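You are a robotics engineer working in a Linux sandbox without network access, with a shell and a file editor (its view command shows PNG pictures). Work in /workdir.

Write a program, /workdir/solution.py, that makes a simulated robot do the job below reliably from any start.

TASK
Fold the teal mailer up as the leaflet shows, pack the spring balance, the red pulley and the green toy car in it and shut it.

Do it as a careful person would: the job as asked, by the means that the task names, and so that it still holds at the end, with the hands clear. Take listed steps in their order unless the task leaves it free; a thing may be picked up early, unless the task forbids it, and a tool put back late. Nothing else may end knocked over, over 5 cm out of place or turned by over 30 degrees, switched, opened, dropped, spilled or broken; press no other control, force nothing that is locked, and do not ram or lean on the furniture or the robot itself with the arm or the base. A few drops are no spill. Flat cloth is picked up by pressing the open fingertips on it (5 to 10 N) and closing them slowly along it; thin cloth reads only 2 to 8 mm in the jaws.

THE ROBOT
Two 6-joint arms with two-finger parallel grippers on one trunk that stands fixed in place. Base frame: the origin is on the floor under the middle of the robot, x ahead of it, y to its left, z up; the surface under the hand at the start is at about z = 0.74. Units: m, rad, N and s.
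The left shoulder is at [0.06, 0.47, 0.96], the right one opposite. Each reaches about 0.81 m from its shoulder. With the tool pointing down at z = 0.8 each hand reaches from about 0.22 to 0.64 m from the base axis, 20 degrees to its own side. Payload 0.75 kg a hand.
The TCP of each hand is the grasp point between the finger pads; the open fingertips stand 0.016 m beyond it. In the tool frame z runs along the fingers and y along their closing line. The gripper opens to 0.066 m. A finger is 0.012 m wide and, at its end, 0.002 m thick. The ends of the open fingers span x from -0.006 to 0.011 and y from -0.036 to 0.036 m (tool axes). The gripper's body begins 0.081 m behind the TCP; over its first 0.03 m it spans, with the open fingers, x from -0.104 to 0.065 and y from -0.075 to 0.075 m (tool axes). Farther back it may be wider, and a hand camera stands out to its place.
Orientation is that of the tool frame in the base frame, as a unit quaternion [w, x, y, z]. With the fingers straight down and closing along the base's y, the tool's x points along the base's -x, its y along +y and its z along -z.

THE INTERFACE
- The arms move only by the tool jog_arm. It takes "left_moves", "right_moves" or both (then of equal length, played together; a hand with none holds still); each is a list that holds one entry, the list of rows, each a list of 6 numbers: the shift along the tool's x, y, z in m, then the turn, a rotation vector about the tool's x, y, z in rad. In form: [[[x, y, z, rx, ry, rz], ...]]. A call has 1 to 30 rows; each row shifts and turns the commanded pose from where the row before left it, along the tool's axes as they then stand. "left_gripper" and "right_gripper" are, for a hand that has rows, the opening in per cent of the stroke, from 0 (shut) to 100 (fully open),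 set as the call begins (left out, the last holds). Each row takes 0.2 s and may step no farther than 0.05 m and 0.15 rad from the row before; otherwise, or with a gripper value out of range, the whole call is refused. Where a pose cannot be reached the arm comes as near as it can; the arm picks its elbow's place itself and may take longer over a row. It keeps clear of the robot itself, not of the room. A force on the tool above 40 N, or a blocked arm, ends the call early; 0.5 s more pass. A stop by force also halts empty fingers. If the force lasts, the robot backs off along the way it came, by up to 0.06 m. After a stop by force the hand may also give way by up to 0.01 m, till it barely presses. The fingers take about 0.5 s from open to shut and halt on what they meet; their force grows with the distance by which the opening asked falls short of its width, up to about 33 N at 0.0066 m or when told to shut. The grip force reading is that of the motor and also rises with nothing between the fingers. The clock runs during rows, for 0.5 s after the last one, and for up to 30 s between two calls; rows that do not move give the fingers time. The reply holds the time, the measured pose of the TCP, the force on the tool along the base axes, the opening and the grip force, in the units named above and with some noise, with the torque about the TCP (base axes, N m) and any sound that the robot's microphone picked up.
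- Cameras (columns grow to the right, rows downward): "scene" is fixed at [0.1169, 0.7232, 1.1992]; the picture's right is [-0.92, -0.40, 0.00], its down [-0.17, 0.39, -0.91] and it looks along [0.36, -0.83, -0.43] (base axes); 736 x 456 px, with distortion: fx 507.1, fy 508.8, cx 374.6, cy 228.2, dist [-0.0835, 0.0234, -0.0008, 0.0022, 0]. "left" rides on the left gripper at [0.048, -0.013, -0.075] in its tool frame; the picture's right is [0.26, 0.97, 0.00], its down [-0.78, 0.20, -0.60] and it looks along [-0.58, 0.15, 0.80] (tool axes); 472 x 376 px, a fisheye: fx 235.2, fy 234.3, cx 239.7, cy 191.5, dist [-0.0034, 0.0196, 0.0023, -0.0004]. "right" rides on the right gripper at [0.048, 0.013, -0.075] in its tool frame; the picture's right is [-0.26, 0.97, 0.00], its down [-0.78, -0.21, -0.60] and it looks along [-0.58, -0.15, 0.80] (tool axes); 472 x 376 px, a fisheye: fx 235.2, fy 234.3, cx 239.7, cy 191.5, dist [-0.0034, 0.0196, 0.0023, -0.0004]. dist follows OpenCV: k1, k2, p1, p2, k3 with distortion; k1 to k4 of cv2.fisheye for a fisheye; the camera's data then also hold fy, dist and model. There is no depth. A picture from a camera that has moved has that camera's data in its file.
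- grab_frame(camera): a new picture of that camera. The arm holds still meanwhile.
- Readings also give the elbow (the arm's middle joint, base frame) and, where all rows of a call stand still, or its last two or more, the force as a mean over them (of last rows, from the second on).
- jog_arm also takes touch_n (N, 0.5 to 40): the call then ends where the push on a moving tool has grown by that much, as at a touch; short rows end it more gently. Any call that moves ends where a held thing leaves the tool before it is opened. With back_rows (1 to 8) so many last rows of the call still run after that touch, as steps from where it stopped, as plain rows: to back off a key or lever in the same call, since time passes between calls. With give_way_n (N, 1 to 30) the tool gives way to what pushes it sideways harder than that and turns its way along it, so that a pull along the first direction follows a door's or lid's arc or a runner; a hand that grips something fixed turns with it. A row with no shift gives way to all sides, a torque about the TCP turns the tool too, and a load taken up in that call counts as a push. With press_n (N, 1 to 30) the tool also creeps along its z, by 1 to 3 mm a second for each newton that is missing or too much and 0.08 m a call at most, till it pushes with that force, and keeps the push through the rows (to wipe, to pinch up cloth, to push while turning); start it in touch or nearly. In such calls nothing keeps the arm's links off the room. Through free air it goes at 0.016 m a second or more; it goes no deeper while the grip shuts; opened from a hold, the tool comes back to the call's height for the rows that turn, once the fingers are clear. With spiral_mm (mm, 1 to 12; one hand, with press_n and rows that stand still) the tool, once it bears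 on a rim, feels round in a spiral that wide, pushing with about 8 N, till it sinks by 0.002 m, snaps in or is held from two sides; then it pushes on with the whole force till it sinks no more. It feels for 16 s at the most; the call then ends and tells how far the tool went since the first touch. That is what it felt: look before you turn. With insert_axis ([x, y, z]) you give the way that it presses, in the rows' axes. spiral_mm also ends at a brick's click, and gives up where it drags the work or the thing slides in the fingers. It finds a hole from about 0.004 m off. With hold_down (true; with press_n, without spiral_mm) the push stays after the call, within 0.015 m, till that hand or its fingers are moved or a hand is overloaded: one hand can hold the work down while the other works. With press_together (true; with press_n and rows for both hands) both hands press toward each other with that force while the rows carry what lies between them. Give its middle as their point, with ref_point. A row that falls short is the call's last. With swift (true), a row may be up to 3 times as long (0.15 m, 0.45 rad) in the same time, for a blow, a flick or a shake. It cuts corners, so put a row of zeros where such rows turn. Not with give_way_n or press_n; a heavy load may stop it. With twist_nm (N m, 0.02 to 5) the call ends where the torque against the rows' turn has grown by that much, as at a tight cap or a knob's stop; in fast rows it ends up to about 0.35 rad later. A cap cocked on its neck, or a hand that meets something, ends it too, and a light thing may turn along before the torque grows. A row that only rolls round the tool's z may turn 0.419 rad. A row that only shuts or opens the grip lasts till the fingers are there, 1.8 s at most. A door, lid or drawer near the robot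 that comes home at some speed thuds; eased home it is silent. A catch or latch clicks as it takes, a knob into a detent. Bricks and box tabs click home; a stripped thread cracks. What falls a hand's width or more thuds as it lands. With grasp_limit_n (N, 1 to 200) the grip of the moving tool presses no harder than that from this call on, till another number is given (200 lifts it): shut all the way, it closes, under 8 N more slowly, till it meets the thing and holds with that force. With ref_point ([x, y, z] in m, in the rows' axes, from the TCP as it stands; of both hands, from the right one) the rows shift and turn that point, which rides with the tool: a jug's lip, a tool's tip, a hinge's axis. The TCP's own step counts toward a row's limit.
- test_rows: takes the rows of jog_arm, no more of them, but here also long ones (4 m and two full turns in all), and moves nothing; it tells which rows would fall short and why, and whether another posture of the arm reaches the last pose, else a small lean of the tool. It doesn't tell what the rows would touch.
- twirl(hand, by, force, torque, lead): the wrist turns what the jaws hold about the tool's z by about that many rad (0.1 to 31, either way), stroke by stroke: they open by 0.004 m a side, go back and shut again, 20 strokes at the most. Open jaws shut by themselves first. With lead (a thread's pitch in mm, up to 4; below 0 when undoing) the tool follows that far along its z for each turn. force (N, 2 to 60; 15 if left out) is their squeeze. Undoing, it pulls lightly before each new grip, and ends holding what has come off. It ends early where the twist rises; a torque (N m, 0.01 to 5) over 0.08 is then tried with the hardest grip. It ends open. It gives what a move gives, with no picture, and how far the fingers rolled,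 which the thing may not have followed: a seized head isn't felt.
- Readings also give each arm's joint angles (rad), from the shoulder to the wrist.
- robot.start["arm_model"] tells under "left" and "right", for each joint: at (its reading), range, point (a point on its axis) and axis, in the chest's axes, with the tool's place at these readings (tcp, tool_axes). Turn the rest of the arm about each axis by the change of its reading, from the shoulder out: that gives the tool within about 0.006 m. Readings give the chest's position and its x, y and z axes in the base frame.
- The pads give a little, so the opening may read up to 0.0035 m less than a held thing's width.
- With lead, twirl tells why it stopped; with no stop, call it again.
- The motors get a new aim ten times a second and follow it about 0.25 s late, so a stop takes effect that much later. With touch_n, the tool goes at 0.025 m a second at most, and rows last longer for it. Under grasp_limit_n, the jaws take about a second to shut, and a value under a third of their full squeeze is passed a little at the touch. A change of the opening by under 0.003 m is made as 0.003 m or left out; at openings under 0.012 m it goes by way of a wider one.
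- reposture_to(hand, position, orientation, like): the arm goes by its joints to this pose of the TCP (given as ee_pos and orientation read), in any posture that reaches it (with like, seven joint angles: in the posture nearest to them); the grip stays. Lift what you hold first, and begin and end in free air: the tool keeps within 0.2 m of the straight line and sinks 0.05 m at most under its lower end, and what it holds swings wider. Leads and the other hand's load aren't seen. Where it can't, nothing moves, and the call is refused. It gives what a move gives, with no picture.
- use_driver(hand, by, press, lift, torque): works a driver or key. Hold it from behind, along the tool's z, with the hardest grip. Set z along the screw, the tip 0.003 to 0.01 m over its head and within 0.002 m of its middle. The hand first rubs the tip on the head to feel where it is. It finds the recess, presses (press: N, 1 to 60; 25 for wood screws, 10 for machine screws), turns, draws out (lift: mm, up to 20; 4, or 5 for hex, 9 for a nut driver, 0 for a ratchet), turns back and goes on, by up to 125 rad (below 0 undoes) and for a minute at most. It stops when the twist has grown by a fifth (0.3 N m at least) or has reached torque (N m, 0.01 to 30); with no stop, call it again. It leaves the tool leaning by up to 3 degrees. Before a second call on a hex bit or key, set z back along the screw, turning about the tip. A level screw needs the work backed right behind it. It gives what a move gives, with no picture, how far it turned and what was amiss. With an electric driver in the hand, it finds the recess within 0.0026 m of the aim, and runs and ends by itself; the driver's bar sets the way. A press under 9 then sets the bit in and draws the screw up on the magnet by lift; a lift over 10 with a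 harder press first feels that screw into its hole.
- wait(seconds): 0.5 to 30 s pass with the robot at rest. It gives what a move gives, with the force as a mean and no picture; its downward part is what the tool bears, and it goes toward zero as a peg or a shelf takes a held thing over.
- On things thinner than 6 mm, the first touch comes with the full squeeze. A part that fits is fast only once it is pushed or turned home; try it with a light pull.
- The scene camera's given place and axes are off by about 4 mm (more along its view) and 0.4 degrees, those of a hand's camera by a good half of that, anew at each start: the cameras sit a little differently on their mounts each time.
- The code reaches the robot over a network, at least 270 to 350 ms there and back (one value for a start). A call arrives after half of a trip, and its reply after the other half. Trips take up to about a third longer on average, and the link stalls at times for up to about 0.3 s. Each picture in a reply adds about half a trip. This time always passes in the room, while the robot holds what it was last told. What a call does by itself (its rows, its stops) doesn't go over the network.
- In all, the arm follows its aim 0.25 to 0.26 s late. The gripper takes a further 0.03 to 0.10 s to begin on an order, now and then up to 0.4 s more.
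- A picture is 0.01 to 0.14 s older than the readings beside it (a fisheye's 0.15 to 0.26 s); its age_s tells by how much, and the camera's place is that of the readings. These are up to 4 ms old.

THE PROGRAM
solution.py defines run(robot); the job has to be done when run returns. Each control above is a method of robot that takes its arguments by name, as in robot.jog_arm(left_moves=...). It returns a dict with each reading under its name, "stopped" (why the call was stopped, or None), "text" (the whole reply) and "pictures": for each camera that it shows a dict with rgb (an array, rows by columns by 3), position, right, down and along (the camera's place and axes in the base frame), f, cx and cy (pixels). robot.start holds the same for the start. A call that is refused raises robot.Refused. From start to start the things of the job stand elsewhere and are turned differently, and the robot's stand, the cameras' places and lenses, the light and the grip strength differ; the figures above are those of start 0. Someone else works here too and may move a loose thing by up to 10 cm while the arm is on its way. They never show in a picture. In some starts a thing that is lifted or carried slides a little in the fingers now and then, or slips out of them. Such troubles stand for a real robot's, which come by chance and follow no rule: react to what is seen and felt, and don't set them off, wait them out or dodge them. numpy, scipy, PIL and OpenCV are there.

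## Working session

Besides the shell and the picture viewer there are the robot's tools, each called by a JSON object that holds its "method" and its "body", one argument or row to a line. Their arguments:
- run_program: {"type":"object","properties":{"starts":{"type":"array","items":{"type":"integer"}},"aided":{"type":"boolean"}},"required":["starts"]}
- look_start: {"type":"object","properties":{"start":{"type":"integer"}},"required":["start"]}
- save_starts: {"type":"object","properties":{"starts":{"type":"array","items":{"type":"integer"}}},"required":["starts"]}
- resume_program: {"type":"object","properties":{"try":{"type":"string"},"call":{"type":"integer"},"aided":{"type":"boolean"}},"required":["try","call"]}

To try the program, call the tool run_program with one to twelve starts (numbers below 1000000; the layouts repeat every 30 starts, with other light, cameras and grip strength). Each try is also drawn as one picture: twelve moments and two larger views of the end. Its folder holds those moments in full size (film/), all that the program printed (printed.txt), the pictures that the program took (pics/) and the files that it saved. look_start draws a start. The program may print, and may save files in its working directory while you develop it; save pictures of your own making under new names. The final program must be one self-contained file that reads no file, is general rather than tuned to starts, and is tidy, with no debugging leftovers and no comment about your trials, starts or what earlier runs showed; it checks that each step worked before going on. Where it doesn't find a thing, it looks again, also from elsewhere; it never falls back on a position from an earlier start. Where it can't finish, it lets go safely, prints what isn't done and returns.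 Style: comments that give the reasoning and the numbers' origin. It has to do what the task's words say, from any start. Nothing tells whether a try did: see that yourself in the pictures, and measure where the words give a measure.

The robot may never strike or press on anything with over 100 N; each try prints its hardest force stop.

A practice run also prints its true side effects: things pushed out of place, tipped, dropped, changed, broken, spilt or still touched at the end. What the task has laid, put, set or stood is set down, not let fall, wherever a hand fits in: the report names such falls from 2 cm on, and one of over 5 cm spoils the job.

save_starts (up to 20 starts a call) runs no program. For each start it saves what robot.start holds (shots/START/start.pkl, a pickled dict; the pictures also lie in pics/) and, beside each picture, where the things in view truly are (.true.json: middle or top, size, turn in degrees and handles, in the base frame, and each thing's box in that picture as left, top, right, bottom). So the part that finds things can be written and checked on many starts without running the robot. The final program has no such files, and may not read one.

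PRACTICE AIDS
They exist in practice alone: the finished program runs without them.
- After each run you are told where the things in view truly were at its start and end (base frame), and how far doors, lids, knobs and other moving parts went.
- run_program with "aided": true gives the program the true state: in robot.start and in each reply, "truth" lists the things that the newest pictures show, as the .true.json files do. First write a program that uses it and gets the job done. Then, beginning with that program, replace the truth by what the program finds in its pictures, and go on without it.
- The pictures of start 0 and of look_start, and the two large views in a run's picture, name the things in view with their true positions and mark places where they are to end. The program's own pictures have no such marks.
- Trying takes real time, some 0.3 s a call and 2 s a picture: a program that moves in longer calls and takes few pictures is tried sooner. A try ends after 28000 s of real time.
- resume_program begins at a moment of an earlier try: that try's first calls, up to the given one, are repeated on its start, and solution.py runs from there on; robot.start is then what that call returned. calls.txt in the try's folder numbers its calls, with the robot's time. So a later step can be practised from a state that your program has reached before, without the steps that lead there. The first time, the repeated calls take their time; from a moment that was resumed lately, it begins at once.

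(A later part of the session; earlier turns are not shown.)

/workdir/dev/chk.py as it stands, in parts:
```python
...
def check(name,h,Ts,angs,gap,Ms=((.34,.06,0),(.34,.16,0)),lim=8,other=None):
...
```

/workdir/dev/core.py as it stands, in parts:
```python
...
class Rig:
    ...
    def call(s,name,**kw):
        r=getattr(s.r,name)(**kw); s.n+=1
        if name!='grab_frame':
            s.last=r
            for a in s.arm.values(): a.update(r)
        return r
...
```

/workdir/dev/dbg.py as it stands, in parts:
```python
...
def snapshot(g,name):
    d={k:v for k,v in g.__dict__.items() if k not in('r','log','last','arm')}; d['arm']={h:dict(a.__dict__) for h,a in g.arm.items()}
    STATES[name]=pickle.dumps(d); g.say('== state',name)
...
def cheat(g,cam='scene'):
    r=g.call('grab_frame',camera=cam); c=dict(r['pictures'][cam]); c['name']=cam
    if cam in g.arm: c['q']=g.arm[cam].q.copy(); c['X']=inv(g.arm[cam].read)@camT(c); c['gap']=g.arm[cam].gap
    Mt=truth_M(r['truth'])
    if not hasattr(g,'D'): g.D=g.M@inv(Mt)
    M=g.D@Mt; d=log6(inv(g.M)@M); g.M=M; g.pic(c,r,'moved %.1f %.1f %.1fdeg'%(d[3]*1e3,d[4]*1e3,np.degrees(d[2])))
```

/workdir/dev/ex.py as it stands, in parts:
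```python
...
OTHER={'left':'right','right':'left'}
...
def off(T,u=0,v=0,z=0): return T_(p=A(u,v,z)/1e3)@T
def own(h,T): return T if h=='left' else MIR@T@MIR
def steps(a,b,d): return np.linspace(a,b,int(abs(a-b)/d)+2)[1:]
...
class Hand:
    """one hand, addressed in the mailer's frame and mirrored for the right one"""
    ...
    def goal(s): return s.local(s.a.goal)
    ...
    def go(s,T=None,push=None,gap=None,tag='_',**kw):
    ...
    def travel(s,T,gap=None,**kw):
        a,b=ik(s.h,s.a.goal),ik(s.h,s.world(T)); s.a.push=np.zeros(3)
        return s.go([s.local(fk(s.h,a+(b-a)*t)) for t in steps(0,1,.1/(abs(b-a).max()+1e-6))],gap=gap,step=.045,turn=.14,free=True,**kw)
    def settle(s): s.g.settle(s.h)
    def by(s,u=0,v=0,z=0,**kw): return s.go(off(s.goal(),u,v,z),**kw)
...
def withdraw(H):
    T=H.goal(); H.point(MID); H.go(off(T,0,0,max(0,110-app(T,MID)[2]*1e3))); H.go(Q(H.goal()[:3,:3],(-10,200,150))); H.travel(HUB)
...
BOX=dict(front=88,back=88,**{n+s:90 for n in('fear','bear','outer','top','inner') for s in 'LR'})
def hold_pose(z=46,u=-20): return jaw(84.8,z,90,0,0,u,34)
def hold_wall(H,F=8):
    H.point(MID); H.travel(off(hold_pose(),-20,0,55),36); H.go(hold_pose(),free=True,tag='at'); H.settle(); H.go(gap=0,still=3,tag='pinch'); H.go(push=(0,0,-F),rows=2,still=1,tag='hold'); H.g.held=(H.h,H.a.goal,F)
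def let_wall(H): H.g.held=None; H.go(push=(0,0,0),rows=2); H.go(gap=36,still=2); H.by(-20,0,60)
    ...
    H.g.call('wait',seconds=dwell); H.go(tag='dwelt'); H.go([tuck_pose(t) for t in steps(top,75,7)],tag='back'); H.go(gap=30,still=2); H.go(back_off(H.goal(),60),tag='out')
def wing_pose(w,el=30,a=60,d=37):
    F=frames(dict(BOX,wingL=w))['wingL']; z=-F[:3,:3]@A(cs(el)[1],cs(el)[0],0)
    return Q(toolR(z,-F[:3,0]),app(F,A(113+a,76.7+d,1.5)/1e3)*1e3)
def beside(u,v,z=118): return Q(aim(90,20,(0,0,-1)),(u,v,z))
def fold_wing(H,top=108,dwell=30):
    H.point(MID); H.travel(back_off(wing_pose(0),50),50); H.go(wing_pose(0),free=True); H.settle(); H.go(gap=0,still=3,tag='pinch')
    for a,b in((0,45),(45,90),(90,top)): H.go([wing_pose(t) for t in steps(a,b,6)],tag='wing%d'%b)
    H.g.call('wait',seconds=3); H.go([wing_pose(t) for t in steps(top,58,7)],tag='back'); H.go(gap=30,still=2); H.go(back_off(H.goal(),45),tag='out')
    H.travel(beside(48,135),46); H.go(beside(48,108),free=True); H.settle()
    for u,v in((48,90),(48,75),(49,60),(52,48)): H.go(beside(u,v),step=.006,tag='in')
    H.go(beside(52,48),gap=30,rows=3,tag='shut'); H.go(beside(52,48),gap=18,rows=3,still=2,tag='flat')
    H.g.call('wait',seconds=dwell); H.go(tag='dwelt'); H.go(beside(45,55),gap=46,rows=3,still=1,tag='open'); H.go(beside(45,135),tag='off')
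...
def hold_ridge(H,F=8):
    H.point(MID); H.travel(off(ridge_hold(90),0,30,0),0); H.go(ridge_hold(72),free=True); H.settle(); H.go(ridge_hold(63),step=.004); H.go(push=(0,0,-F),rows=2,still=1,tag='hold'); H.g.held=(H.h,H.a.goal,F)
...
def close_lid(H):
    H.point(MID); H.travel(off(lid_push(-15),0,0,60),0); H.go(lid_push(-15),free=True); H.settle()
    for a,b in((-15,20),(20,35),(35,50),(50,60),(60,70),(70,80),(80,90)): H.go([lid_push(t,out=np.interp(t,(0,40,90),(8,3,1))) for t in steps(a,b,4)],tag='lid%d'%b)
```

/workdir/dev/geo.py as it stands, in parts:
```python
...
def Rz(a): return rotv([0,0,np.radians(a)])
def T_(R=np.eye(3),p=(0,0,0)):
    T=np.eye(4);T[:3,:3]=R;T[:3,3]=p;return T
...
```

```bash
cd /workdir/dev && cat dbg.py mk.py o.sh p.sh chk.py a.py e2.py env.py
```

```text
import base64,zlib,traceback
np.set_printoptions(suppress=True,linewidth=200,precision=1)
SHORT={'front wall':'front','back wall':'back','lid':'lid','tuck flap':'tuck','left front ear':'fearL','right front ear':'fearR','left back ear':'bearL','right back ear':'bearR','left outer wall':'outerL','right outer wall':'outerR','left wall top':'topL','right wall top':'topR','left inner wall':'innerL','right inner wall':'innerR','left lid wing':'wingL','right lid wing':'wingR'}
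OUT=[]
def truth_ang(tr): return {SHORT.get(t['name'][12:],t['name'][12:]):t['now'] for t in tr or [] if t['name'].startswith('teal mailer ') and 'now' in t}
def truth_str(tr):
    if not tr: return ''
    m=[t for t in tr if t['name']=='teal mailer']
    return (('M%s y%s t%s '%(m[0]['centre'],m[0]['yaw']+90,m[0]['tilt'])).replace('0.','.') if m else '')+' '.join('%s:%.0f'%(k,v) for k,v in sorted(truth_ang(tr).items()) if abs(v)>=2)
def _say(s,*a): OUT.append('%d '%s.n+' '.join(str(x) for x in a))
def _note(s,tag,G):
    s.log.append(dict(n=s.n,tag=tag,hands=list(G),truth=s.last.get('truth'),clock=s.last['clock'],M=s.M,arms={h:dict(q=a.q,cmd=a.cmd,goal=a.goal,true=a.true(),gap=a.gap,force=a.force,side=a.side.copy(),edge=a.edge.copy()) for h,a in s.arm.items()}))
    if tag[:1]!='_':
        Mi=inv(s.M) if s.M is not None else np.eye(4)
        s.say(tag,*['%s at%s e%s F%s g%.1f'%(h[0],app(Mi@s.arm[h].true(),s.arm[h].at)*1e3,Mi[:3,:3]@(app(s.arm[h].true(),s.arm[h].at)-app(s.arm[h].goal,s.arm[h].at))*1e3,np.round(Mi[:3,:3]@s.arm[h].force).astype(int),s.arm[h].gap*1e3) for h in G],truth_str(s.last.get('truth')) if VERB else '')
def _pic(s,c,r,tag):
    s.log.append(dict(n=s.n,tag=tag,pic=c,truth=r.get('truth'),T=s.cam_pose(c),M=s.M,ang=dict(s.ang)))
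    if tag not in('cal','_') and r.get('truth'): s.say('pic',c['name'],tag,truth_str(r.get('truth')))
Rig.say=_say;Rig.note=_note;Rig.pic=_pic
VERB=False
FAKE={h+k:v for h in HANDS for k,v in(('_ee_pos',[.3,0,1]),('_orientation',[0,0,1,0]),('_joint angles',[1]*7),('_finger_gap',0),('_force',[0,0,0]))}
STATES={}
def snapshot(g,name):
    d={k:v for k,v in g.__dict__.items() if k not in('r','log','last','arm')}; d['arm']={h:dict(a.__dict__) for h,a in g.arm.items()}
    STATES[name]=pickle.dumps(d); g.say('== state',name)
def restore(robot):
    g=Rig.__new__(Rig); d=pickle.loads(zlib.decompress(base64.b64decode(STATE))); arms=d.pop('arm'); g.__dict__.update(d); g.r=robot; g.log=[]; g.last=dict(robot.start,clock=0); g.arm={}
    for h in arms: a=Arm(h,robot.start if h+'_ee_pos' in robot.start else FAKE); a.__dict__.update(arms[h]); g.arm[h]=a
    return g
def true_M(truth):
    T={t['name']:t for t in truth}; m=T['teal mailer']; return T_(Rz(m['yaw']+90),(*m['centre'][:2],.74))
def run(robot):
    g=restore(robot) if STATE else Rig(robot)
    try: main(g)
    except Exception: OUT.append(traceback.format_exc()[-900:]); print(OUT[-1][-300:])
    pickle.dump(dict(log=g.log,states=STATES),open('log.pkl','wb')); open('out.txt','w').write('\n'.join(OUT)+'\n')
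def truth_M(tr):
    T={t['name']:t for t in tr}; a=[(0,0)]; b=[T['teal mailer']['centre'][:2]]; y=[]
    for n,p,ax in(('front wall',(-54,0),90),('back wall',(54,0),-90),('left outer wall',(0,88.2),0),('right outer wall',(0,-88.2),180)):
        t=T.get('teal mailer '+n)
        if t: a.append(p); b.append(t['pivot'][:2]); y.append((np.degrees(np.arctan2(t['axis'][1],t['axis'][0]))-ax+180)%360-180)
    R=Rz(np.mean(y+[T['teal mailer']['yaw']+90])); return T_(R,[*(np.mean(b,0)-R[:2,:2]@np.mean(a,0)/1e3),.74])
def cheat(g,cam='scene'):
    r=g.call('grab_frame',camera=cam); c=dict(r['pictures'][cam]); c['name']=cam
    if cam in g.arm: c['q']=g.arm[cam].q.copy(); c['X']=inv(g.arm[cam].read)@camT(c); c['gap']=g.arm[cam].gap
    Mt=truth_M(r['truth'])
    if not hasattr(g,'D'): g.D=g.M@inv(Mt)
    M=g.D@Mt; d=log6(inv(g.M)@M); g.M=M; g.pic(c,r,'moved %.1f %.1f %.1fdeg'%(d[3]*1e3,d[4]*1e3,np.degrees(d[2])))
#!/usr/bin/env python3
# usage: mk.py exp.py [run_dir state_name]
import sys,pickle,zlib,base64,glob,os
os.chdir('/workdir/dev')
parts=open('parts.txt').read().split()
src=''.join(open(f).read() for f in parts+['dbg.py',sys.argv[1]])
st=None
if len(sys.argv)>2:
    d=glob.glob('/workdir/runs/%s*'%sys.argv[2])[0]
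    raw=pickle.load(open(d+'/log.pkl','rb'))['states'][sys.argv[3]]; st=base64.b64encode(zlib.compress(raw)).decode()
    print('resume',os.path.basename(d),'call',pickle.loads(raw)['n'])
open('/workdir/solution.py','w').write(src+'\nSTATE=%r\n'%st); compile(src,'s','exec')
#!/bin/bash
cd /workdir; d=$(ls -d runs/${1}* | tail -1); echo $d; sed 's/M\[[^]]*\] y[-0-9.]* t0//;s/bear/b/g;s/fear/f/g;s/inner/i/g;s/outer/o/g;s/top\([LR]\)/t\1/g;s/  */ /g;s/\[ /[/g' $d/out.txt | cut -c1-220
#!/bin/bash
# p.sh N cols scale [pattern] : montage of the last N pictures of the last run
cd /workdir; d=$(ls -d runs/${RUN}* | tail -1); python3 dev/mont.py dev/z.png $2 $3 $(ls $d/pics/*$4*.png | tail -$1)
exec(open('/workdir/dev/env.py').read())
from scipy.spatial import cKDTree
def hexa(c0,c1,step=3.):
    """surface points between two quads"""
    c0,c1=np.array(c0,float),np.array(c1,float); out=[]
    n=int(np.linalg.norm(c1-c0,axis=1).max()/step)+2
    for k,t in enumerate(np.linspace(0,1,n)):
        q=c0*(1-t)+c1*t
        for i in range(4):
            m=int(np.linalg.norm(q[i]-q[i-1])/step)+2; out.append(np.linspace(q[i-1],q[i],m))
        if k in(0,n-1):
            m=int(np.linalg.norm(q[1]-q[0])/step)+2; mm=int(np.linalg.norm(q[3]-q[0])/step)+2
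            for s in np.linspace(0,1,m): out.append(np.linspace(q[0]*(1-s)+q[1]*s,q[3]*(1-s)+q[2]*s,mm))
    return np.vstack(out)
def quad(x0,x1,y0,y1,d): return [(x0,y0,16-d),(x1,y0,16-d),(x1,y1,16-d),(x0,y1,16-d)]
def gripper(gap):
    G={}
    for s,n in((1,'+'),(-1,'-')):
        q=lambda x0,x1,y0,y1,d:quad(x0,x1,s*(y0+gap/2),s*(y1+gap/2),d)
        G['tip'+n]=hexa(q(-3,8,0,2,0),q(-7,12,1,7,12),2)
        G['fing'+n]=np.vstack([hexa(q(-7,12,1,7,12),q(-24,27,5,25,60)),hexa(q(-24,27,5,25,60),q(-24,24,6,26,75)),hexa(q(-20,20,6,26,75),q(-20,20,6,26,92))])
    G['rail']=hexa(quad(-22,22,-76,76,92),quad(-22,22,-76,76,122),4)
    G['fish']=hexa(quad(22,65,-25,25,91),quad(22,65,-25,25,111),4)
    G['cam']=np.vstack([hexa([(-100,-22,-96),(-60,-22,-114),(-60,22,-114),(-100,22,-96)],[(-114,-22,-130),(-72,-22,-146),(-72,22,-146),(-114,22,-130)],4),hexa(quad(-70,-20,-15,15,135),quad(-70,-20,-15,15,155),4)])
    G['wrist']=hexa(quad(-36,30,-22,22,100),quad(-35,35,-35,35,235),5)
    return {k:v/1e3 for k,v in G.items()}
def poly_dist(poly,q):
    a=np.asarray(poly,float); b=np.roll(a,-1,0); e=b-a; w=q[:,None]-a; t=np.clip((w*e).sum(2)/((e*e).sum(1)+1e-9),0,1)
    d=np.linalg.norm(w-t[...,None]*e,axis=2).min(1); return np.where(inside(poly,q),0,d)
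def check(name,h,Ts,angs,gap,Ms=((.34,.06,0),(.34,.16,0)),lim=8,other=None):
    G=gripper(gap); res={}
    if isinstance(angs,dict): angs=[angs]*len(Ts)
    def add(k,d,i):
        if d<lim and(k not in res or d<res[k][0]): res[k]=(d,i)
    if other is not None: O=cKDTree(np.vstack([app(other[0],p) for p in gripper(other[1]).values()]))
    for i,(T,ang) in enumerate(zip(Ts,angs)):
        F=frames(ang)
        for gn,p in G.items():
            W=app(T,p); add((gn,'table'),W[:,2].min()*1e3,i)
            if other is not None: add((gn,'other'),O.query(W)[0].min()*1e3-10,i)
            B=app(T_(Rz(Ms[0][2]),(Ms[0][0],Ms[0][1],.74)),W); add((gn,'shelf'),np.maximum(B[:,0]-.175,B[:,2]-.835).min()*1e3,i)
            for n in PANELS:
                q=app(inv(F[n]),W)*1e3; dz=np.maximum(abs(q[:,2]-1.5)-1.5,0); k=dz<lim
                if k.any(): add((gn,n),np.hypot(poly_dist(PANELS[n][3],q[k,:2]),dz[k]).min(),i)
    res={k:v for k,v in res.items() if v[0]<14}
    out=name+': '+' '.join('%s/%s %.0f@%d'%(*k,*v) for k,v in res.items())
    for m in Ms:
        qs=[ik(h,T_(Rz(m[2]),(m[0],m[1],.74))@T) for T in Ts]
        if any(q is None for q in qs): out+='\n   y%.2f unreachable'%m[1]; continue
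        qs=np.array(qs); mg=np.minimum(qs-QLO,QHI-qs).min(0)
        out+='\n   y%.2f elbow %.2f..%.2f q3 %.1f..%.1f q4 %.2f..%.2f roll %.1f..%.1f%s'%(m[1],qs[:,2].min(),qs[:,2].max(),qs[:,3].min(),qs[:,3].max(),qs[:,4].min(),qs[:,4].max(),qs[:,5].min(),qs[:,5].max(),' LIMIT' if mg.min()<.08 else '')
    print(out)
def Q(R,p,at=(0,0,TIP)): return T_(R,A(*p)/1e3-R@A(*at))
def cs(a): return np.cos(np.radians(a)),np.sin(np.radians(a))
exec(open('/workdir/dev/chk.py').read())
exec(open('/workdir/dev/ex.py').read())
for h,n in(('left','L'),('right','R')):
  Ms=((.345,.06,0),(.345,.0,0))
  m=lambda Ts:[own(h,T) for T in Ts]
  ho=(own(OTHER[h],hold_pose()),9)
  ws=[0,30,60,90,100,108]
  for el in(30,40): check('wing el%d'%el,h,m([wing_pose(w,el) for w in ws]),[dict(BOX,tuck=104,**{'wing'+n:w}) for w in ws],3,Ms,14,ho)
  check('beside',h,m([beside(48,135),beside(52,48)]),[dict(BOX,tuck=104,**{'wing'+n:w}) for w in(55,137)],46,Ms,14,ho)
  S=[0,20,45,70,90]
  check('ridge',h,m([ridge_hold(63) for a in S]),[dict(BOX,lid=a,tuck=104,wingL=92,wingR=92) for a in S],0,Ms,14)
  check('lid',h,m([lid_push(a) for a in S]),[dict(BOX,lid=a,tuck=104,wingL=92,wingR=92) for a in S],0,Ms,14,(own(OTHER[h],ridge_hold(63)),0))
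VERB=True
def main(g):
    L,R=Hand(g,'left'),Hand(g,'right')
    roll_side2(L); press_ridge(L,(10,16,22)); withdraw(L); R.unhold(); withdraw(R); cheat(g); snapshot(g,'box')
    hold_wall(R,5); fold_tuck(L,135,1); flatten_tuck(L); cheat(g); snapshot(g,'flat')
    H=L; H.go(off(H.goal(),0,110,0)); fold_wing(L); withdraw(L); let_wall(R); withdraw(R); cheat(g); snapshot(g,'wingL')
    hold_wall(L,5); fold_wing(R); withdraw(R); let_wall(L); withdraw(L); cheat(g); snapshot(g,'wings')
    close_lid(L); snapshot(g,'down')
    for F in(3,6,10): L.go(push=(0,0,-F),rows=2,still=1,tag='press%d'%F)
    L.go(push=(0,0,0),rows=2); L.by(z=10,step=.003,tag='up'); L.by(z=100,step=.01,tag='up'); cheat(g)
import sys,os,glob
for f in open('/workdir/dev/parts.txt').read().split(): exec(open('/workdir/dev/'+f).read())
np.set_printoptions(suppress=True,linewidth=200,precision=2)
def plots(series,out='/workdir/dev/z.png',cols=3,w=500,h=300):
    ims=[]
    for title,sets in series:
        im=np.full((h,w,3),255,np.uint8); X=np.concatenate([np.asarray(s[0],float) for s in sets]); Y=np.concatenate([np.asarray(s[1],float) for s in sets])
        x0,x1,y0,y1=X.min(),X.max()+1e-9,Y.min(),Y.max()+1e-9
        f=lambda x,y:(int(45+(x-x0)/(x1-x0)*(w-55)),int(h-20-(y-y0)/(y1-y0)*(h-40)))
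        for t in np.linspace(0,1,5):
            y=y0+t*(y1-y0); cv2.line(im,f(x0,y),f(x1,y),(220,220,220)); cv2.putText(im,'%.3g'%y,(0,f(x0,y)[1]+4),0,.4,(0,0,0))
            x=x0+t*(x1-x0); cv2.putText(im,'%.3g'%x,(f(x,y0)[0]-20,h-4),0,.4,(0,0,0))
        for k,s in enumerate(sets):
            col=[(0,0,255),(255,0,0),(0,160,0),(0,0,0),(255,0,255),(0,160,220)][k%6]
            for x,y in zip(s[0],s[1]): cv2.circle(im,f(x,y),2,col,-1)
        cv2.putText(im,title,(50,14),0,.5,(0,0,0)); ims.append(im)
    while len(ims)%cols: ims.append(np.full((h,w,3),255,np.uint8))
    cv2.imwrite(out,np.vstack([np.hstack(ims[i:i+cols]) for i in range(0,len(ims),cols)]))
def axes(h,q):
    s=SIGN[h]; T,e,w=fk(h,q,True); R=rotv([0,0,s*q[0]]); y=R[:,1]; f=unit(w-e)
    return np.array([[0,0,s],y,y,s*f,rotv(s*f*q[3])@y,s*T[:3,2]]),np.array([shoulder(h),shoulder(h),e,w,w,w]),T,e,w
def levers(h,q):
    ax,pt,T,e,w=axes(h,q); g=A(0,0,-1)
    pts=[(e,1),(w,2),(w+T[:3,2]*.1,5)]
    return np.array([[np.dot(np.cross(p-pt[j],g),ax[j]) if j<=m else 0 for p,m in pts]+[np.dot(np.cross(T[:3,0],g),ax[j])] for j in range(6)])
def true_M(truth):
    T={t['name']:t for t in truth}; m=T['teal mailer']; a=[];b=[]
    flat={'front wall':(-83.5,0),'back wall':(83.5,0),'left outer wall':(0,117.8),'right outer wall':(0,-117.8),'lid':(165.4,0),'left inner wall':(0,183.1),'right inner wall':(0,-183.1),'left front ear':(-82.1,108.7),'right front ear':(-82.1,-108.7),'left back ear':(82.1,108.7),'right back ear':(82.1,-108.7),'left wall top':(0,150.7),'right wall top':(0,-150.7)}
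    for n,p in flat.items():
        if 'teal mailer '+n in T: a.append(A(*p)/1e3); b.append(T['teal mailer '+n]['centre'][:2])
    a=np.array(a+[(0,0)]);b=np.array(b+[m['centre'][:2]]); ca,cb=a.mean(0),b.mean(0); u,v=a-ca,b-cb
    yaw=np.arctan2((u[:,0]*v[:,1]-u[:,1]*v[:,0]).sum(),(u*v).sum()); R=rotv([0,0,yaw])
    return T_(R,[*(cb-R[:2,:2]@ca),.74])
def load(run): return pickle.load(open(glob.glob('/workdir/runs/%s*'%run)[0]+'/log.pkl','rb'))['log']
```

View /workdir/start0/pics/000_scene.png

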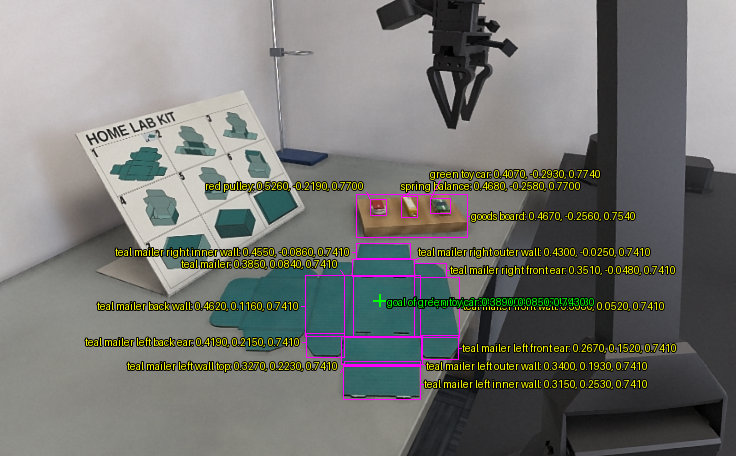

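```bash
cd /workdir/dev && cat > a.py <<'E'
exec(open('/workdir/dev/chk.py').read())
exec(open('/workdir/dev/ex.py').read())
for h,n in(('left','L'),):
  Ms=((.345,.06,0),(.345,-.06,0))
  m=lambda Ts:[own(h,T) for T in Ts]
  ho=(own(OTHER[h],hold_pose()),9)
  ws=[0,30,60,70,80,90]
  for el in(60,68,75):
   for a,d in((70,38),):
    for fl in(0,180): check('wing el%d fl%d'%(el,fl),h,m([wing_pose(w,el,a,d)@T_(Rz(fl)) for w in ws]),[dict(BOX,tuck=104,**{'wing'+n:w}) for w in ws],3,Ms,8,ho)
E
python3 a.py
```

```text
wing el60 fl0: tip+/wingL 0@0 fing+/wingL 1@2 tip-/wingL 0@0 fing-/wingL 1@1 fing-/tuck 0@5
   y0.06 elbow 1.85..2.07 q3 -0.6..0.6 q4 0.46..0.85 roll -1.5..1.4
   y-0.06 elbow 1.35..1.70 q3 -0.5..0.6 q4 0.55..1.04 roll -1.2..1.4
wing el60 fl180: tip+/wingL 0@0 fing+/wingL 1@1 tip-/wingL 0@0 fing-/wingL 1@3 fing+/tuck 0@4 tip+/tuck 7@4 fing-/tuck 8@5
   y0.06 elbow 1.85..2.07 q3 -0.6..0.6 q4 0.46..0.85 roll -2.5..2.4
   y-0.06 elbow 1.35..1.70 q3 -0.5..0.6 q4 0.55..1.04 roll -2.4..2.8
wing el68 fl0: tip+/wingL 0@0 fing+/wingL 1@4 tip-/wingL 0@0 fing-/wingL 1@1 fing-/tuck 0@4
   y0.06 elbow 1.78..1.95 q3 -0.4..0.4 q4 0.65..0.90 roll -1.3..1.2
   y-0.06 elbow 1.26..1.55 q3 -0.3..0.4 q4 0.77..1.12 roll -1.0..1.2
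wing el68 fl180: tip+/wingL 0@0 fing+/wingL 1@1 tip-/wingL 0@0 fing-/wingL 1@4 fing+/tuck 0@4 fing-/tuck 8@5
   y0.06 elbow 1.78..1.95 q3 -0.4..0.4 q4 0.65..0.90 roll -2.7..2.6
   y-0.06 elbow 1.26..1.55 q3 -0.3..0.4 q4 0.77..1.12 roll -2.5..2.9
wing el75 fl0: tip+/wingL 0@0 fing+/wingL 1@0 tip-/wingL 0@0 fing-/wingL 1@4 fing-/tuck 0@4
   y0.06 elbow 1.70..1.83 q3 -0.2..0.3 q4 0.82..0.98 roll -1.1..1.0
   y-0.06 elbow 1.16..1.41 q3 -0.2..0.2 q4 0.97..1.21 roll -0.9..1.1
wing el75 fl180: tip+/wingL 0@0 fing+/wingL 1@1 tip-/wingL 0@0 fing-/wingL 1@2 fing+/tuck 0@4 fing-/tuck 8@5
   y0.06 elbow 1.70..1.83 q3 -0.2..0.3 q4 0.82..0.98 roll -2.8..2.7
   y-0.06 elbow 1.16..1.41 q3 -0.2..0.2 q4 0.97..1.21 roll -2.6..2.9
```

```bash
cd /workdir/dev && python3 - <<'E'
s=open('ex.py').read()
s=s.replace("def wing_pose(w,el=30,a=60,d=37):","def wing_pose(w,el=60,a=70,d=38):")
s=s.replace("def fold_wing(H,top=108,dwell=30):","def fold_wing(H,top=82,dwell=30):")
s=s.replace("for a,b in((0,45),(45,90),(90,top)): H.go([wing_pose(t) for t in steps(a,b,6)],tag='wing%d'%b)","for a,b in((0,45),(45,top)): H.go([wing_pose(t) for t in steps(a,b,6)],tag='wing%d'%b)")
s=s.replace("H.g.call('wait',seconds=3); H.go([wing_pose(t) for t in steps(top,58,7)],tag='back')","H.g.call('wait',seconds=10); H.go([wing_pose(t) for t in steps(top,45,7)],tag='back')")
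s=s.replace("H.travel(beside(48,135),46); H.go(beside(48,108),free=True); H.settle()","H.by(v=40); H.travel(beside(44,160),56); H.go(beside(44,125),free=True); H.settle()")
s=s.replace("for u,v in((48,90),(48,75),(49,60),(52,48))","for u,v in((44,105),(46,90),(48,75),(49,60),(52,48))")
open('ex.py','w').write(s)
E
cat > e2.py <<'E'
VERB=True
def main(g):
    L,R=Hand(g,'left'),Hand(g,'right')
    H=L; H.go(off(H.goal(),0,110,0)); fold_wing(L); withdraw(L); let_wall(R); withdraw(R); cheat(g); snapshot(g,'wingL')
    hold_wall(L,5); fold_wing(R); withdraw(R); let_wall(L); withdraw(L); cheat(g); snapshot(g,'wings')
    hold_ridge(R); close_lid(L); snapshot(g,'down')
    for F in(3,6,10): L.go(push=(0,0,-F),rows=2,still=1,tag='press%d'%F)
    L.go(push=(0,0,0),rows=2); L.by(z=10,step=.003,tag='up'); L.by(z=100,step=.01,tag='up'); cheat(g)
E
python3 mk.py e2.py 042 flat
```

```text
resume 042_start23 call 385
```

{"method": "resume_program", "body": {
  "try": "runs/042_start23",
  "call": 385,
  "aided": true
}}

```text
start 23: the program ran to its end; ended at 1151 s after 105 calls; force stops 0; side effects: none; picture: runs/043_start23/film.png
truly, at the start (base frame, m): teal mailer middle [0.343, 0.072, 0.741], turned -95.0 degrees; spring balance middle [0.44, -0.339, 0.77], turned 4.0 degrees; teal mailer inside top [0.347, 0.071, 0.743], turned -95.0 degrees; red pulley middle [0.433, -0.269, 0.77], turned 4.0 degrees; green toy car middle [0.442, -0.409, 0.774], turned 4.0 degrees; green car rear left wheel middle [0.419, -0.4, 0.768], turned to 0.0 degrees (shut 0.0, open 360.0); goods board middle [0.437, -0.339, 0.754], turned 4.0 degrees; green car front left wheel middle [0.465, -0.397, 0.768], turned to 0.0 degrees (shut 0.0, open 360.0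); teal mailer back wall middle [0.426, 0.064, 0.741], turned to -0.0 degrees (shut 90.0, open 0.0); teal mailer right outer wall middle [0.332, -0.046, 0.741], turned to -0.0 degrees (shut 90.0, open 0.0); teal mailer right back ear middle [0.415, -0.044, 0.741], turned to 0.0 degrees (shut 90.0, open 0.0); teal mailer front wall middle [0.26, 0.079, 0.741], turned to 0.0 degrees (shut 90.0, open 0.0); teal mailer right wall top middle [0.329, -0.079, 0.741], turned to 0.0 degrees (shut 90.0, open 0.0); teal mailer right front ear middle [0.251, -0.029, 0.741], turned to -0.0 degrees (shut 90.0, open 0.0); teal mailer right inner wall middle [0.326, -0.111, 0.741], turned to 0.0 degrees (shut 90.0, open 0.0); teal mailer lid middle [0.508, 0.056, 0.741], turned to -0.0 degrees (shut 90.0, open 0.0)
truly, at the end (base frame, m): teal mailer middle [0.333, 0.144, 0.741], turned -62.0 degrees; spring balance middle [0.44, -0.339, 0.77], turned 4.0 degrees; teal mailer inside top [0.337, 0.146, 0.743], turned -62.0 degrees; red pulley middle [0.433, -0.269, 0.77], turned 4.0 degrees; green toy car middle [0.442, -0.409, 0.774], turned 4.0 degrees; teal mailer tuck flap middle [0.335, 0.145, 0.888], turned to 103.6 degrees (shut 90.0, open 0.0); teal mailer right front ear middle [0.346, 0.055, 0.77], turned to 89.5 degrees (shut 90.0, open 0.0); teal mailer right wall top middle [0.373, 0.069, 0.8], turned to 92.4 degrees (shut 90.0, open 0.0); teal mailer right outer wall middle [0.375, 0.066, 0.771], turned to 89.5 degrees (shut 90.0, open 0.0); teal mailer lid middle [0.368, 0.162, 0.851], turned to 15.4 degrees (shut 90.0, open 0.0); teal mailer right inner wall middle [0.371, 0.072, 0.771], turned to 86.9 degrees (shut 90.0, open 0.0); teal mailer right lid wing middle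 [0.406, 0.073, 0.849], turned to 22.4 degrees (shut 90.0, open 0.0); teal mailer right back ear middle [0.4, 0.083, 0.769], turned to 89.5 degrees (shut 90.0, open 0.0); teal mailer front wall middle [0.286, 0.119, 0.771], turned to 89.7 degrees (shut 90.0, open 0.0); teal mailer left lid wing middle [0.313, 0.239, 0.848], turned to 39.6 degrees (shut 90.0, open 0.0); teal mailer left wall top middle [0.294, 0.22, 0.8], turned to 93.9 degrees (shut 90.0, open 0.0)
truly, parts that move: green car rear left wheel turns from 0 (shut) to 360 (open) degrees: 0 at the start, 0 to 0 on the way, 0 at the end; green car front left wheel turns from 0 (shut) to 360 (open) degrees: 0 at the start, 0 to 0 on the way, 0 at the end; teal mailer back wall turns from 90 (shut) to 0 (open) degrees: -0 at the start, -0 to 91.3 on the way, 90.5 at the end; teal mailer right outer wall turns from 90 (shut) to 0 (open) degrees: -0 at the start, -0 to 90.4 on the way, 89.5 at the end; teal mailer right back ear turns from 90 (shut) to 0 (open) degrees: 0 at the start, 0 to 90 on the way, 89.5 at the end; teal mailer front wall turns from 90 (shut) to 0 (open) degrees: 0 at the start, 0 to 89.7 on the way, 89.7 at the end; teal mailer right wall top turns from 90 (shut) to 0 (open) degrees: 0 at the start, 0 to 93.8 on the way, 92.4 at the end; teal mailer right front ear turns from 90 (shut) to 0 (open) degrees: -0 at the start, -0 to 90 on the way, 89.5 at the end
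```

```bash
/workdir/dev/o.sh | sed 's/ b[LR]:[0-9-]*//g;s/ f[LR]:[0-9-]*//g;s/ [iot][LR]:[0-9-]*//g'
```

```text
runs/043_start23
390 pinch l at[58.6 113.7 132.3] e[0.1 -1. 1.9] F[3 -3 0] g1.9 back:89 front:90 tuck:104
391 wing45 l at[30.4 102.9 134.3] e[-1.3 -0.7 3. ] F[5 -3 -2] g1.9 M[.345, .071, .742] y-7.0 t1 front:90 tuck:104 wingL:42
392 wing82 l at[22.2 82. 133.5] e[1.3 0. 1.8] F[-4 5 2] g1.9 front:90 tuck:104 wingL:81
394 back l at[31.7 103.3 132.8] e[0. -0.3 1.5] F[-5 3 1] g1.9 front:90 tuck:104 wingL:44
396 out l at[17.4 117.5 175.1] e[0.3 -1.9 4.2] F[4 -2 -3] g30.1 back:89 front:90 tuck:104 wingL:44
402 in l at[43. 104.1 118.5] e[-1. -0.9 0.5] F[-4 1 2] g56.0 front:90 wingL:44
403 in l at[45.3 89.5 117.3] e[-0.7 -0.5 -0.7] F[-4 0 2] g56.0 front:90 wingL:44
404 in l at[48.6 76.2 118.1] e[0.6 1.2 0.1] F[-4 0 2] g56.0 front:90 tuck:104 wingL:44
405 in l at[49.1 59.4 118. ] e[0.1 -0.6 -0. ] F[-4 1 2] g56.0 front:90 tuck:104 wingL:44
406 in l at[53.2 47.2 118.5] e[1.2 -0.8 0.5] F[-3 1 2] g56.0 front:90 tuck:104 wingL:44
407 shut l at[51.8 47.4 116.8] e[-0.2 -0.6 -1.2] F[0 0 0] g30.1 front:90 tuck:104 wingL:32
408 flat l at[51.8 47.5 120.3] e[-0.2 -0.5 2.3] F[2 -1 -3] g18.1 front:90 lid:-2 tuck:104 wingL:26
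410 dwelt l at[51.8 47.4 118. ] e[-0.2 -0.6 0. ] F[-1 0 2] g18.1 front:90 lid:-2 tuck:104 wingL:27
411 open l at[47.7 54.9 121.5] e[2.7 -0.1 3.5] F[4 -2 -4] g46.1 front:90 tuck:104 wingL:37
412 off l at[47.8 135.4 120.6] e[2.8 0.4 2.6] F[4 0 -4] g46.1 back:89 front:90 wingL:37
422 pic scene moved -0.1 1.5 0.4deg wingL:37
422 == state wingL
424 at l at[-20.9 88.4 46.6] e[-0.9 3.6 0.6] F[-2 4 1] g36.2 back:89 front:90 tuck:104 wingL:37
427 pinch l at[-18.6 81.1 50. ] e[1.4 -3.7 4. ] F[1 -2 -3] g8.6 back:89 front:90 tuck:104 wingL:37
428 hold l at[-18.7 84.2 44.4] e[1.3 -0.6 -1.6] F[0 0 9] g8.6 back:89 front:90 tuck:104 wingL:37
433 pinch r at[57.3 -113.8 130.9] e[-1.2 0.9 0.5] F[3 5 0] g1.9 back:90 front:90 wingL:37
434 wing45 r at[30.7 -101.7 132.8] e[-1. 1.9 1.4] F[-3 -6 2] g1.9 front:90 tuck:104 wingL:37 wingR:45
435 wing82 r at[19.1 -79.5 133.2] e[-1.8 2.5 1.4] F[-2 -5 0] g1.9 front:90 tuck:104 wingL:37 wingR:81
437 back r at[31.1 -102. 133.1] e[-0.6 1.6 1.7] F[2 6 -2] g1.9 front:90 tuck:104 wingL:37 wingR:44
439 out r at[16.3 -119. 173.3] e[-0.8 0.5 2.4] F[2 5 -2] g30.1 back:90 front:90 tuck:104 wingL:37 wingR:44
446 in r at[42.4 -105.4 118.5] e[-1.6 -0.4 0.5] F[-1 -3 1] g56.0 front:90 wingL:37 wingR:44
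447 in r at[44. -90.3 119.2] e[-2. -0.3 1.2] F[-2 -2 1] g56.0 front:90 wingL:37 wingR:44
448 in r at[45.7 -75. 119.2] e[-2.3 -0. 1.2] F[-2 -3 2] g56.0 front:90 tuck:104 wingL:37 wingR:44
449 in r at[48.2 -59.4 118.3] e[-0.8 0.6 0.3] F[-2 -4 2] g56.0 front:90 tuck:104 wingL:37 wingR:44
450 in r at[51.6 -47.9 119.3] e[-0.4 0.1 1.3] F[-3 -3 2] g56.0 front:90 tuck:104 wingL:37 wingR:44
451 shut r at[49.2 -47.3 117.4] e[-2.8 0.7 -0.6] F[2 1 0] g30.1 front:90 tuck:104 wingL:37 wingR:35
452 flat r at[50.7 -49. 116.9] e[-1.3 -1. -1.1] F[-2 0 2] g18.1 front:90 tuck:104 wingL:37 wingR:25
454 dwelt r at[50.3 -47.1 117. ] e[-1.7 0.9 -1. ] F[0 0 0] g18.2 front:90 tuck:104 wingL:37 wingR:26
455 open r at[43.6 -54.5 119.3] e[-1.4 0.5 1.3] F[4 4 -4] g46.2 front:90 tuck:104 wingL:37 wingR:37
456 off r at[47.1 -132.9 118.9] e[2.1 2.1 0.9] F[1 3 -3] g46.2 back:89 front:90 wingL:37 wingR:37
467 pic scene moved 2.5 -1.0 -1.8deg wingL:37 wingR:37
467 == state wings
473 hold r at[-10.7 -87. 62. ] e[-0.7 -1.5 -1. ] F[-1 1 15] g0.0 back:90 front:90 tuck:104 wingL:37 wingR:37
477 lid20 l at[43.6 16.7 147.3] e[5.6 1.7 8.6] F[8 -3 -1] g0.0 back:91 front:90 lid:10 tuck:104 wingL:37 wingR:26
478 lid35 l at[24. 16.6 142.9] e[7.2 1.6 12.6] F[7 -3 2] g0.0 front:90 lid:20 tuck:104 wingL:37 wingR:11
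479 lid50 l at[0.3 14.5 121.2] e[1. -0.5 4.1] F[4 -4 -1] g0.0 back:91 lid:8 tuck:104 wingL:37 wingR:13
480 lid60 l at[-8.8 16. 103.8] e[1.1 1. -2.2] F[1 0 2] g0.0 back:91 lid:9 tuck:104 wingL:37 wingR:13
481 lid70 l at[-14.9 15.6 91.6] e[2. 0.6 -1.9] F[0 1 2] g0.0 back:91 lid:9 tuck:104 wingL:37 wingR:13
482 lid80 l at[-16.7 11.5 88.2] e[4.9 -3.5 8.3] F[-3 2 16] g0.0 M[.28, .07, .744] y19.0 t2 back:91 lid:15 tuck:104 wingL:37 wingR:11
483 lid90 l at[-13.9 12. 85.1] e[9.9 -3. 19.4] F[-4 7 32] g0.0 M[.281, .07, .751] y19.0 t10 back:91 lid:28 tuck:106 wingL:37 wingR:13
483 == state down
484 press3 l at[-13. 12.3 84.9] e[10.8 -2.7 19.1] F[-4 6 32] g0.0 M[.281, .07, .752] y18.0 t11 back:91 lid:30 tuck:107 wingL:34 wingR:13
485 press6 l at[-12.2 12.8 84.5] e[11.6 -2.2 18.8] F[-2 4 32] g0.0 M[.282, .07, .753] y18.0 t12 back:91 lid:31 tuck:107 wingL:30 wingR:13
486 press10 l at[-11.6 12.9 83.5] e[12.2 -2.1 17.7] F[1 3 35] g0.0 M[.282, .07, .754] y18.0 t14 back:91 lid:34 tuck:107 wingL:25 wingR:13
488 up l at[-21.2 9.6 86.5] e[2.6 -5.4 10.7] F[0 -1 1] g0.0 M[.279, .071, .745] y17.0 t4 back:90 lid:23 tuck:106 wingL:36 wingR:5
489 up l at[-18.4 33.1 159.6] e[5.4 18.1 -16.2] F[5 1 -15] g0.0 M[.305, .137, .81] y16.0 t28 back:90 lid:14 tuck:104 wingL:40 wingR:26
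490 pic scene moved -22.8 71.5 42.4deg M[.336, .145, .781] y34.0 t39 back:90 front:90 lid:14 tuck:104 wingL:40 wingR:23
```

```bash
cd /workdir/dev && python3 - <<'E'
s=open('ex.py').read()
s=s.replace("H.by(v=40); H.travel(beside(44,160),56); H.go(beside(44,125),free=True); H.settle()","H.by(v=40); H.travel(beside(54,160),44); H.go(beside(54,125),free=True); H.settle()")
s=s.replace("for u,v in((44,105),(46,90),(48,75),(49,60),(52,48))","for u,v in((54,103),(49,90),(47,76),(49,61),(52,48))")
open('ex.py','w').write(s)
E
python3 mk.py e2.py 042 flat
```

```text
resume 042_start23 call 385
```

{"method": "resume_program", "body": {
  "try": "runs/042_start23",
  "call": 385,
  "aided": true
}}

```text
start 23: the program ran to its end; ended at 1144 s after 101 calls; force stops 1, the hardest at 41 N; side effects: kit box lid is still touched; kit box right roll is still touched; picture: runs/044_start23/film.png
truly, at the start (base frame, m): teal mailer middle [0.343, 0.072, 0.741], turned -95.0 degrees; spring balance middle [0.44, -0.339, 0.77], turned 4.0 degrees; teal mailer inside top [0.347, 0.071, 0.743], turned -95.0 degrees; red pulley middle [0.433, -0.269, 0.77], turned 4.0 degrees; green toy car middle [0.442, -0.409, 0.774], turned 4.0 degrees; green car rear left wheel middle [0.419, -0.4, 0.768], turned to 0.0 degrees (shut 0.0, open 360.0); goods board middle [0.437, -0.339, 0.754], turned 4.0 degrees; green car front left wheel middle [0.465, -0.397, 0.768], turned to 0.0 degrees (shut 0.0, open 360.0); teal mailer back wall middle [0.426, 0.064, 0.741], turned to -0.0 degrees (shut 90.0, open 0.0); teal mailer right outer wall middle [0.332, -0.046, 0.741], turned to -0.0 degrees (shut 90.0, open 0.0); teal mailer right back ear middle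 [0.415, -0.044, 0.741], turned to 0.0 degrees (shut 90.0, open 0.0); teal mailer front wall middle [0.26, 0.079, 0.741], turned to 0.0 degrees (shut 90.0, open 0.0); teal mailer right wall top middle [0.329, -0.079, 0.741], turned to 0.0 degrees (shut 90.0, open 0.0); teal mailer right front ear middle [0.251, -0.029, 0.741], turned to -0.0 degrees (shut 90.0, open 0.0); teal mailer right inner wall middle [0.326, -0.111, 0.741], turned to 0.0 degrees (shut 90.0, open 0.0); teal mailer lid middle [0.508, 0.056, 0.741], turned to -0.0 degrees (shut 90.0, open 0.0)
truly, at the end (base frame, m): teal mailer middle [0.341, 0.075, 0.741], turned -97.0 degrees; spring balance middle [0.44, -0.339, 0.77], turned 4.0 degrees; red pulley middle [0.433, -0.269, 0.77], turned 4.0 degrees; green toy car middle [0.442, -0.409, 0.774], turned 4.0 degrees; teal mailer right wall top middle [0.33, -0.009, 0.8], turned to 92.4 degrees (shut 90.0, open 0.0); teal mailer right lid wing middle [0.329, -0.001, 0.807], turned to 90.1 degrees (shut 90.0, open 0.0); teal mailer lid middle [0.349, 0.074, 0.826], turned to 61.8 degrees (shut 90.0, open 0.0); teal mailer right outer wall middle [0.329, -0.013, 0.771], turned to 89.7 degrees (shut 90.0, open 0.0); teal mailer right inner wall middle [0.33, -0.006, 0.771], turned to 86.9 degrees (shut 90.0, open 0.0); teal mailer right front ear middle [0.299, -0.005, 0.77], turned to 89.5 degrees (shut 90.0, open 0.0); teal mailer tuck flap middle [0.296, 0.081, 0.826], turned to 100.3 degrees (shut 90.0, open 0.0); teal mailer left lid wing middle [0.348, 0.15, 0.807], turned to 93.1 degrees (shut 90.0, open 0.0); teal mailer left wall top middle [0.352, 0.159, 0.801], turned to 86.7 degrees (shut 90.0, open 0.0); teal mailer front wall middle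 [0.287, 0.082, 0.771], turned to 88.4 degrees (shut 90.0, open 0.0); teal mailer back wall middle [0.395, 0.068, 0.771], turned to 89.6 degrees (shut 90.0, open 0.0); teal mailer left inner wall middle [0.351, 0.156, 0.772], turned to 92.6 degrees (shut 90.0, open 0.0)
truly, parts that move: green car rear left wheel turns from 0 (shut) to 360 (open) degrees: 0 at the start, 0 to 0 on the way, 0 at the end; green car front left wheel turns from 0 (shut) to 360 (open) degrees: 0 at the start, 0 to 0 on the way, 0 at the end; teal mailer back wall turns from 90 (shut) to 0 (open) degrees: -0 at the start, -0 to 91.3 on the way, 89.6 at the end; teal mailer right outer wall turns from 90 (shut) to 0 (open) degrees: -0 at the start, -0 to 90.4 on the way, 89.7 at the end; teal mailer right back ear turns from 90 (shut) to 0 (open) degrees: 0 at the start, 0 to 90 on the way, 89.5 at the end; teal mailer front wall turns from 90 (shut) to 0 (open) degrees: 0 at the start, 0 to 89.6 on the way, 88.4 at the end; teal mailer right wall top turns from 90 (shut) to 0 (open) degrees: 0 at the start, 0 to 93.8 on the way, 92.4 at the end; teal mailer right front ear turns from 90 (shut) to 0 (open) degrees: -0 at the start, -0 to 90 on the way, 89.5 at the end
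261, in move
    ok=s.send(C,**kw); s.note(tag,G)
  File "solution.py", line 246, in send
    if cut and STRICT and 'left the tool' not in(r['stopped'] or ''): raise RuntimeError('cut')
                                                                      ^^^^^^^^^^^^^^^^^^^^^^^^^
RuntimeError: cut
```

```bash
/workdir/dev/o.sh | sed 's/ b[LR]:[0-9-]*//g;s/ f[LR]:[0-9-]*//g;s/ [iot][LR]:[0-9-]*//g' | grep -v 'pinch\|wing45\|back [lr]\| out '
```

```text
runs/044_start23
393 wing82 l at[22.5 81.8 135.1] e[1.6 -0.2 3.3] F[-5 5 3] g1.9 front:90 tuck:104 wingL:81
403 in l at[53.1 103.4 117.5] e[-0.9 0.4 -0.5] F[-4 2 2] g43.8 front:90 wingL:52
404 in l at[52.9 93.7 120.9] e[3.9 3.7 2.9] F[5 0 -3] g43.8 front:90 wingL:62
405 in l at[50.7 81.1 118.5] e[3.7 5.1 0.5] F[-2 3 2] g43.8 M[.346, .07, .743] y-8.0 t1 front:90 tuck:104 wingL:86
406 in l at[49.7 63. 118. ] e[0.7 2. -0. ] F[-4 3 2] g44.2 M[.346, .07, .743] y-8.0 t1 front:90 lid:-2 tuck:104 wingL:118
407 in l at[52.8 50.7 117.8] e[0.8 2.7 -0.2] F[-4 4 3] g44.2 M[.347, .07, .743] y-8.0 t1 front:90 lid:-2 tuck:104 wingL:136
408 shut l at[52.3 49. 116.8] e[0.3 1. -1.2] F[-2 2 1] g30.2 front:90 lid:-4 tuck:104 wingL:142
409 flat l at[52.3 48.6 117.5] e[0.3 0.6 -0.5] F[2 -1 -4] g16.5 front:90 tuck:104 wingL:155
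411 dwelt l at[51.7 48.3 117.6] e[-0.3 0.3 -0.4] F[-2 1 2] g19.4 front:90 tuck:104 wingL:152
412 open l at[48.5 56.4 120.9] e[3.5 1.4 2.9] F[3 -1 -4] g46.4 front:90 tuck:104 wingL:126
413 off l at[48.5 137.1 122.3] e[3.5 2.1 4.3] F[4 0 -4] g46.2 back:89 front:90 wingL:93
423 pic scene moved -1.7 1.3 0.4deg tuck:104 wingL:93
423 == state wingL
425 at l at[-15.9 86. 47. ] e[4.1 1.2 1. ] F[-2 2 2] g36.3 back:89 front:90 tuck:104 wingL:93
429 hold l at[-18.9 83.4 46.4] e[1.1 -1.4 0.4] F[3 -2 7] g8.6 back:89 front:90 tuck:104 wingL:93
434 wing82 r at[18.3 -79. 132.7] e[-2.6 2.9 0.9] F[-1 -4 1] g1.9 front:90 tuck:104 wingL:93 wingR:82
445 in r at[54. -102.7 118.4] e[-0. 0.3 0.4] F[-3 -3 1] g44.0 back:89 front:90 wingL:93 wingR:45
446 in r at[51.9 -92.4 118.7] e[2.9 -2.4 0.7] F[-2 -2 3] g43.8 front:90 wingL:93 wingR:57
447 in r at[52.9 -80.9 117.8] e[5.9 -4.9 -0.2] F[-1 -5 2] g43.8 M[.342, .075, .743] y-7.0 t1 front:90 lid:2 wingL:93 wingR:75
448 in r at[48.7 -62.3 118.6] e[-0.3 -1.3 0.6] F[-4 -5 1] g44.2 M[.343, .075, .746] y-7.0 t3 front:90 tuck:104 wingL:93 wingR:109
449 in r at[50.3 -47.6 117.1] e[-1.7 0.4 -0.9] F[-3 -5 2] g44.2 M[.343, .075, .745] y-7.0 t3 front:90 lid:-3 tuck:104 wingL:93 wingR:132
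450 shut r at[49.5 -46.7 118.3] e[-2.5 1.3 0.3] F[-4 -4 3] g30.2 M[.343, .075, .745] y-6.0 t2 front:90 lid:-5 tuck:104 wingL:93 wingR:136
451 flat r at[49.6 -48.3 116.5] e[-2.4 -0.3 -1.5] F[3 4 -4] g16.6 M[.343, .075, .744] y-7.0 t1 front:90 lid:-2 tuck:104 wingL:93 wingR:151
453 dwelt r at[49.9 -47.3 119. ] e[-2.1 0.7 1. ] F[-4 -4 3] g16.3 M[.343, .075, .744] y-7.0 t2 front:90 lid:-2 tuck:104 wingL:93 wingR:152
454 open r at[44.4 -55.2 118. ] e[-0.6 -0.2 0. ] F[3 3 -4] g46.1 M[.343, .075, .743] y-7.0 t1 front:90 tuck:104 wingL:93 wingR:121
455 off r at[45.8 -135.2 118.2] e[0.8 -0.2 0.2] F[2 3 -5] g46.1 M[.342, .075, .743] y-7.0 t1 back:89 front:90 wingL:93 wingR:90
466 pic scene moved -2.5 1.4 -1.1deg tuck:104 wingL:93 wingR:90
466 == state wings
472 hold r at[-10.6 -86.9 62.7] e[-0.6 -1.4 -0.3] F[0 0 16] g0.0 back:89 front:90 tuck:104 wingL:93 wingR:90
477 lid20 l at[40.4 15.9 142.7] e[2.4 0.9 4. ] F[7 -4 -1] g0.0 back:91 front:90 lid:13 tuck:104 wingL:93 wingR:90
478 lid35 l at[19.6 16.4 135.7] e[2.9 1.4 5.4] F[6 -4 -1] g0.0 front:90 lid:25 tuck:104 wingL:93 wingR:90
479 lid50 l at[5.1 17.7 121.1] e[5.7 2.7 4.1] F[6 -3 -1] g0.0 front:90 lid:40 tuck:104 wingL:93 wingR:90
480 lid60 l at[-6.1 16.5 107.8] e[3.7 1.5 1.8] F[1 1 5] g0.0 front:90 lid:53 tuck:104 wingL:93 wingR:90
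481 lid70 l at[-9.4 15.6 99.9] e[7.4 0.6 6.4] F[2 1 12] g0.0 front:90 lid:60 tuck:104 wingL:93 wingR:90
482 lid80 l at[-6.6 13.2 97.7] e[15. -1.8 17.7] F[1 5 21] g0.0 front:88 lid:60 tuck:101 wingL:93 wingR:90
483 lid90 l at[-2.6 11.9 95.6] e[21.2 -3.1 29.8] F[1 7 31] g0.0 front:86 lid:63 tuck:97 wingL:93 wingR:90
483 == state down
484 press3 l at[-3.1 12.1 95.2] e[20.7 -2.9 29.4] F[2 4 29] g0.0 front:85 lid:63 tuck:96 wingL:93 wingR:90
485 press6 l at[-3.1 11.9 95.1] e[20.7 -3.1 29.3] F[2 3 35] g0.0 front:85 lid:63 tuck:96 wingL:93 wingR:90
486 ! stopped in row 2 (left hand): the force on the tool passed its limit at 41 N (the readings are from after the stop); the commanded pose is now the measured one
Traceback (most recent call last):
 File "solution.py", line 547, in run
 try: main(g)
 ~~~~^^^
 File "solution.py", line 568, in main
 for F in(3,6,10): L.go(push=(0,0,-F),rows=2,still=1,tag='press%d'%F)
 ~~~~^^^^^^^^^^^^^^^^^^^^^^^^^^^^^^^^^^^^^^^^^^^^^^
 File "solution.py", line 348, in go
 ok=s.g.move(**{s.h:Ts},tag=tag,**kw)
 File "solution.py", line 261, in move
 ok=s.send(C,**kw); s.note(tag,G)
 File "solution.py", line 246, in send
 if cut and STRICT and 'left the tool' not in(r['stopped'] or ''): raise RuntimeError('cut')
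 ^^^^^^^^^^^^^^^^^^^^^^^^^
RuntimeError: cut
```

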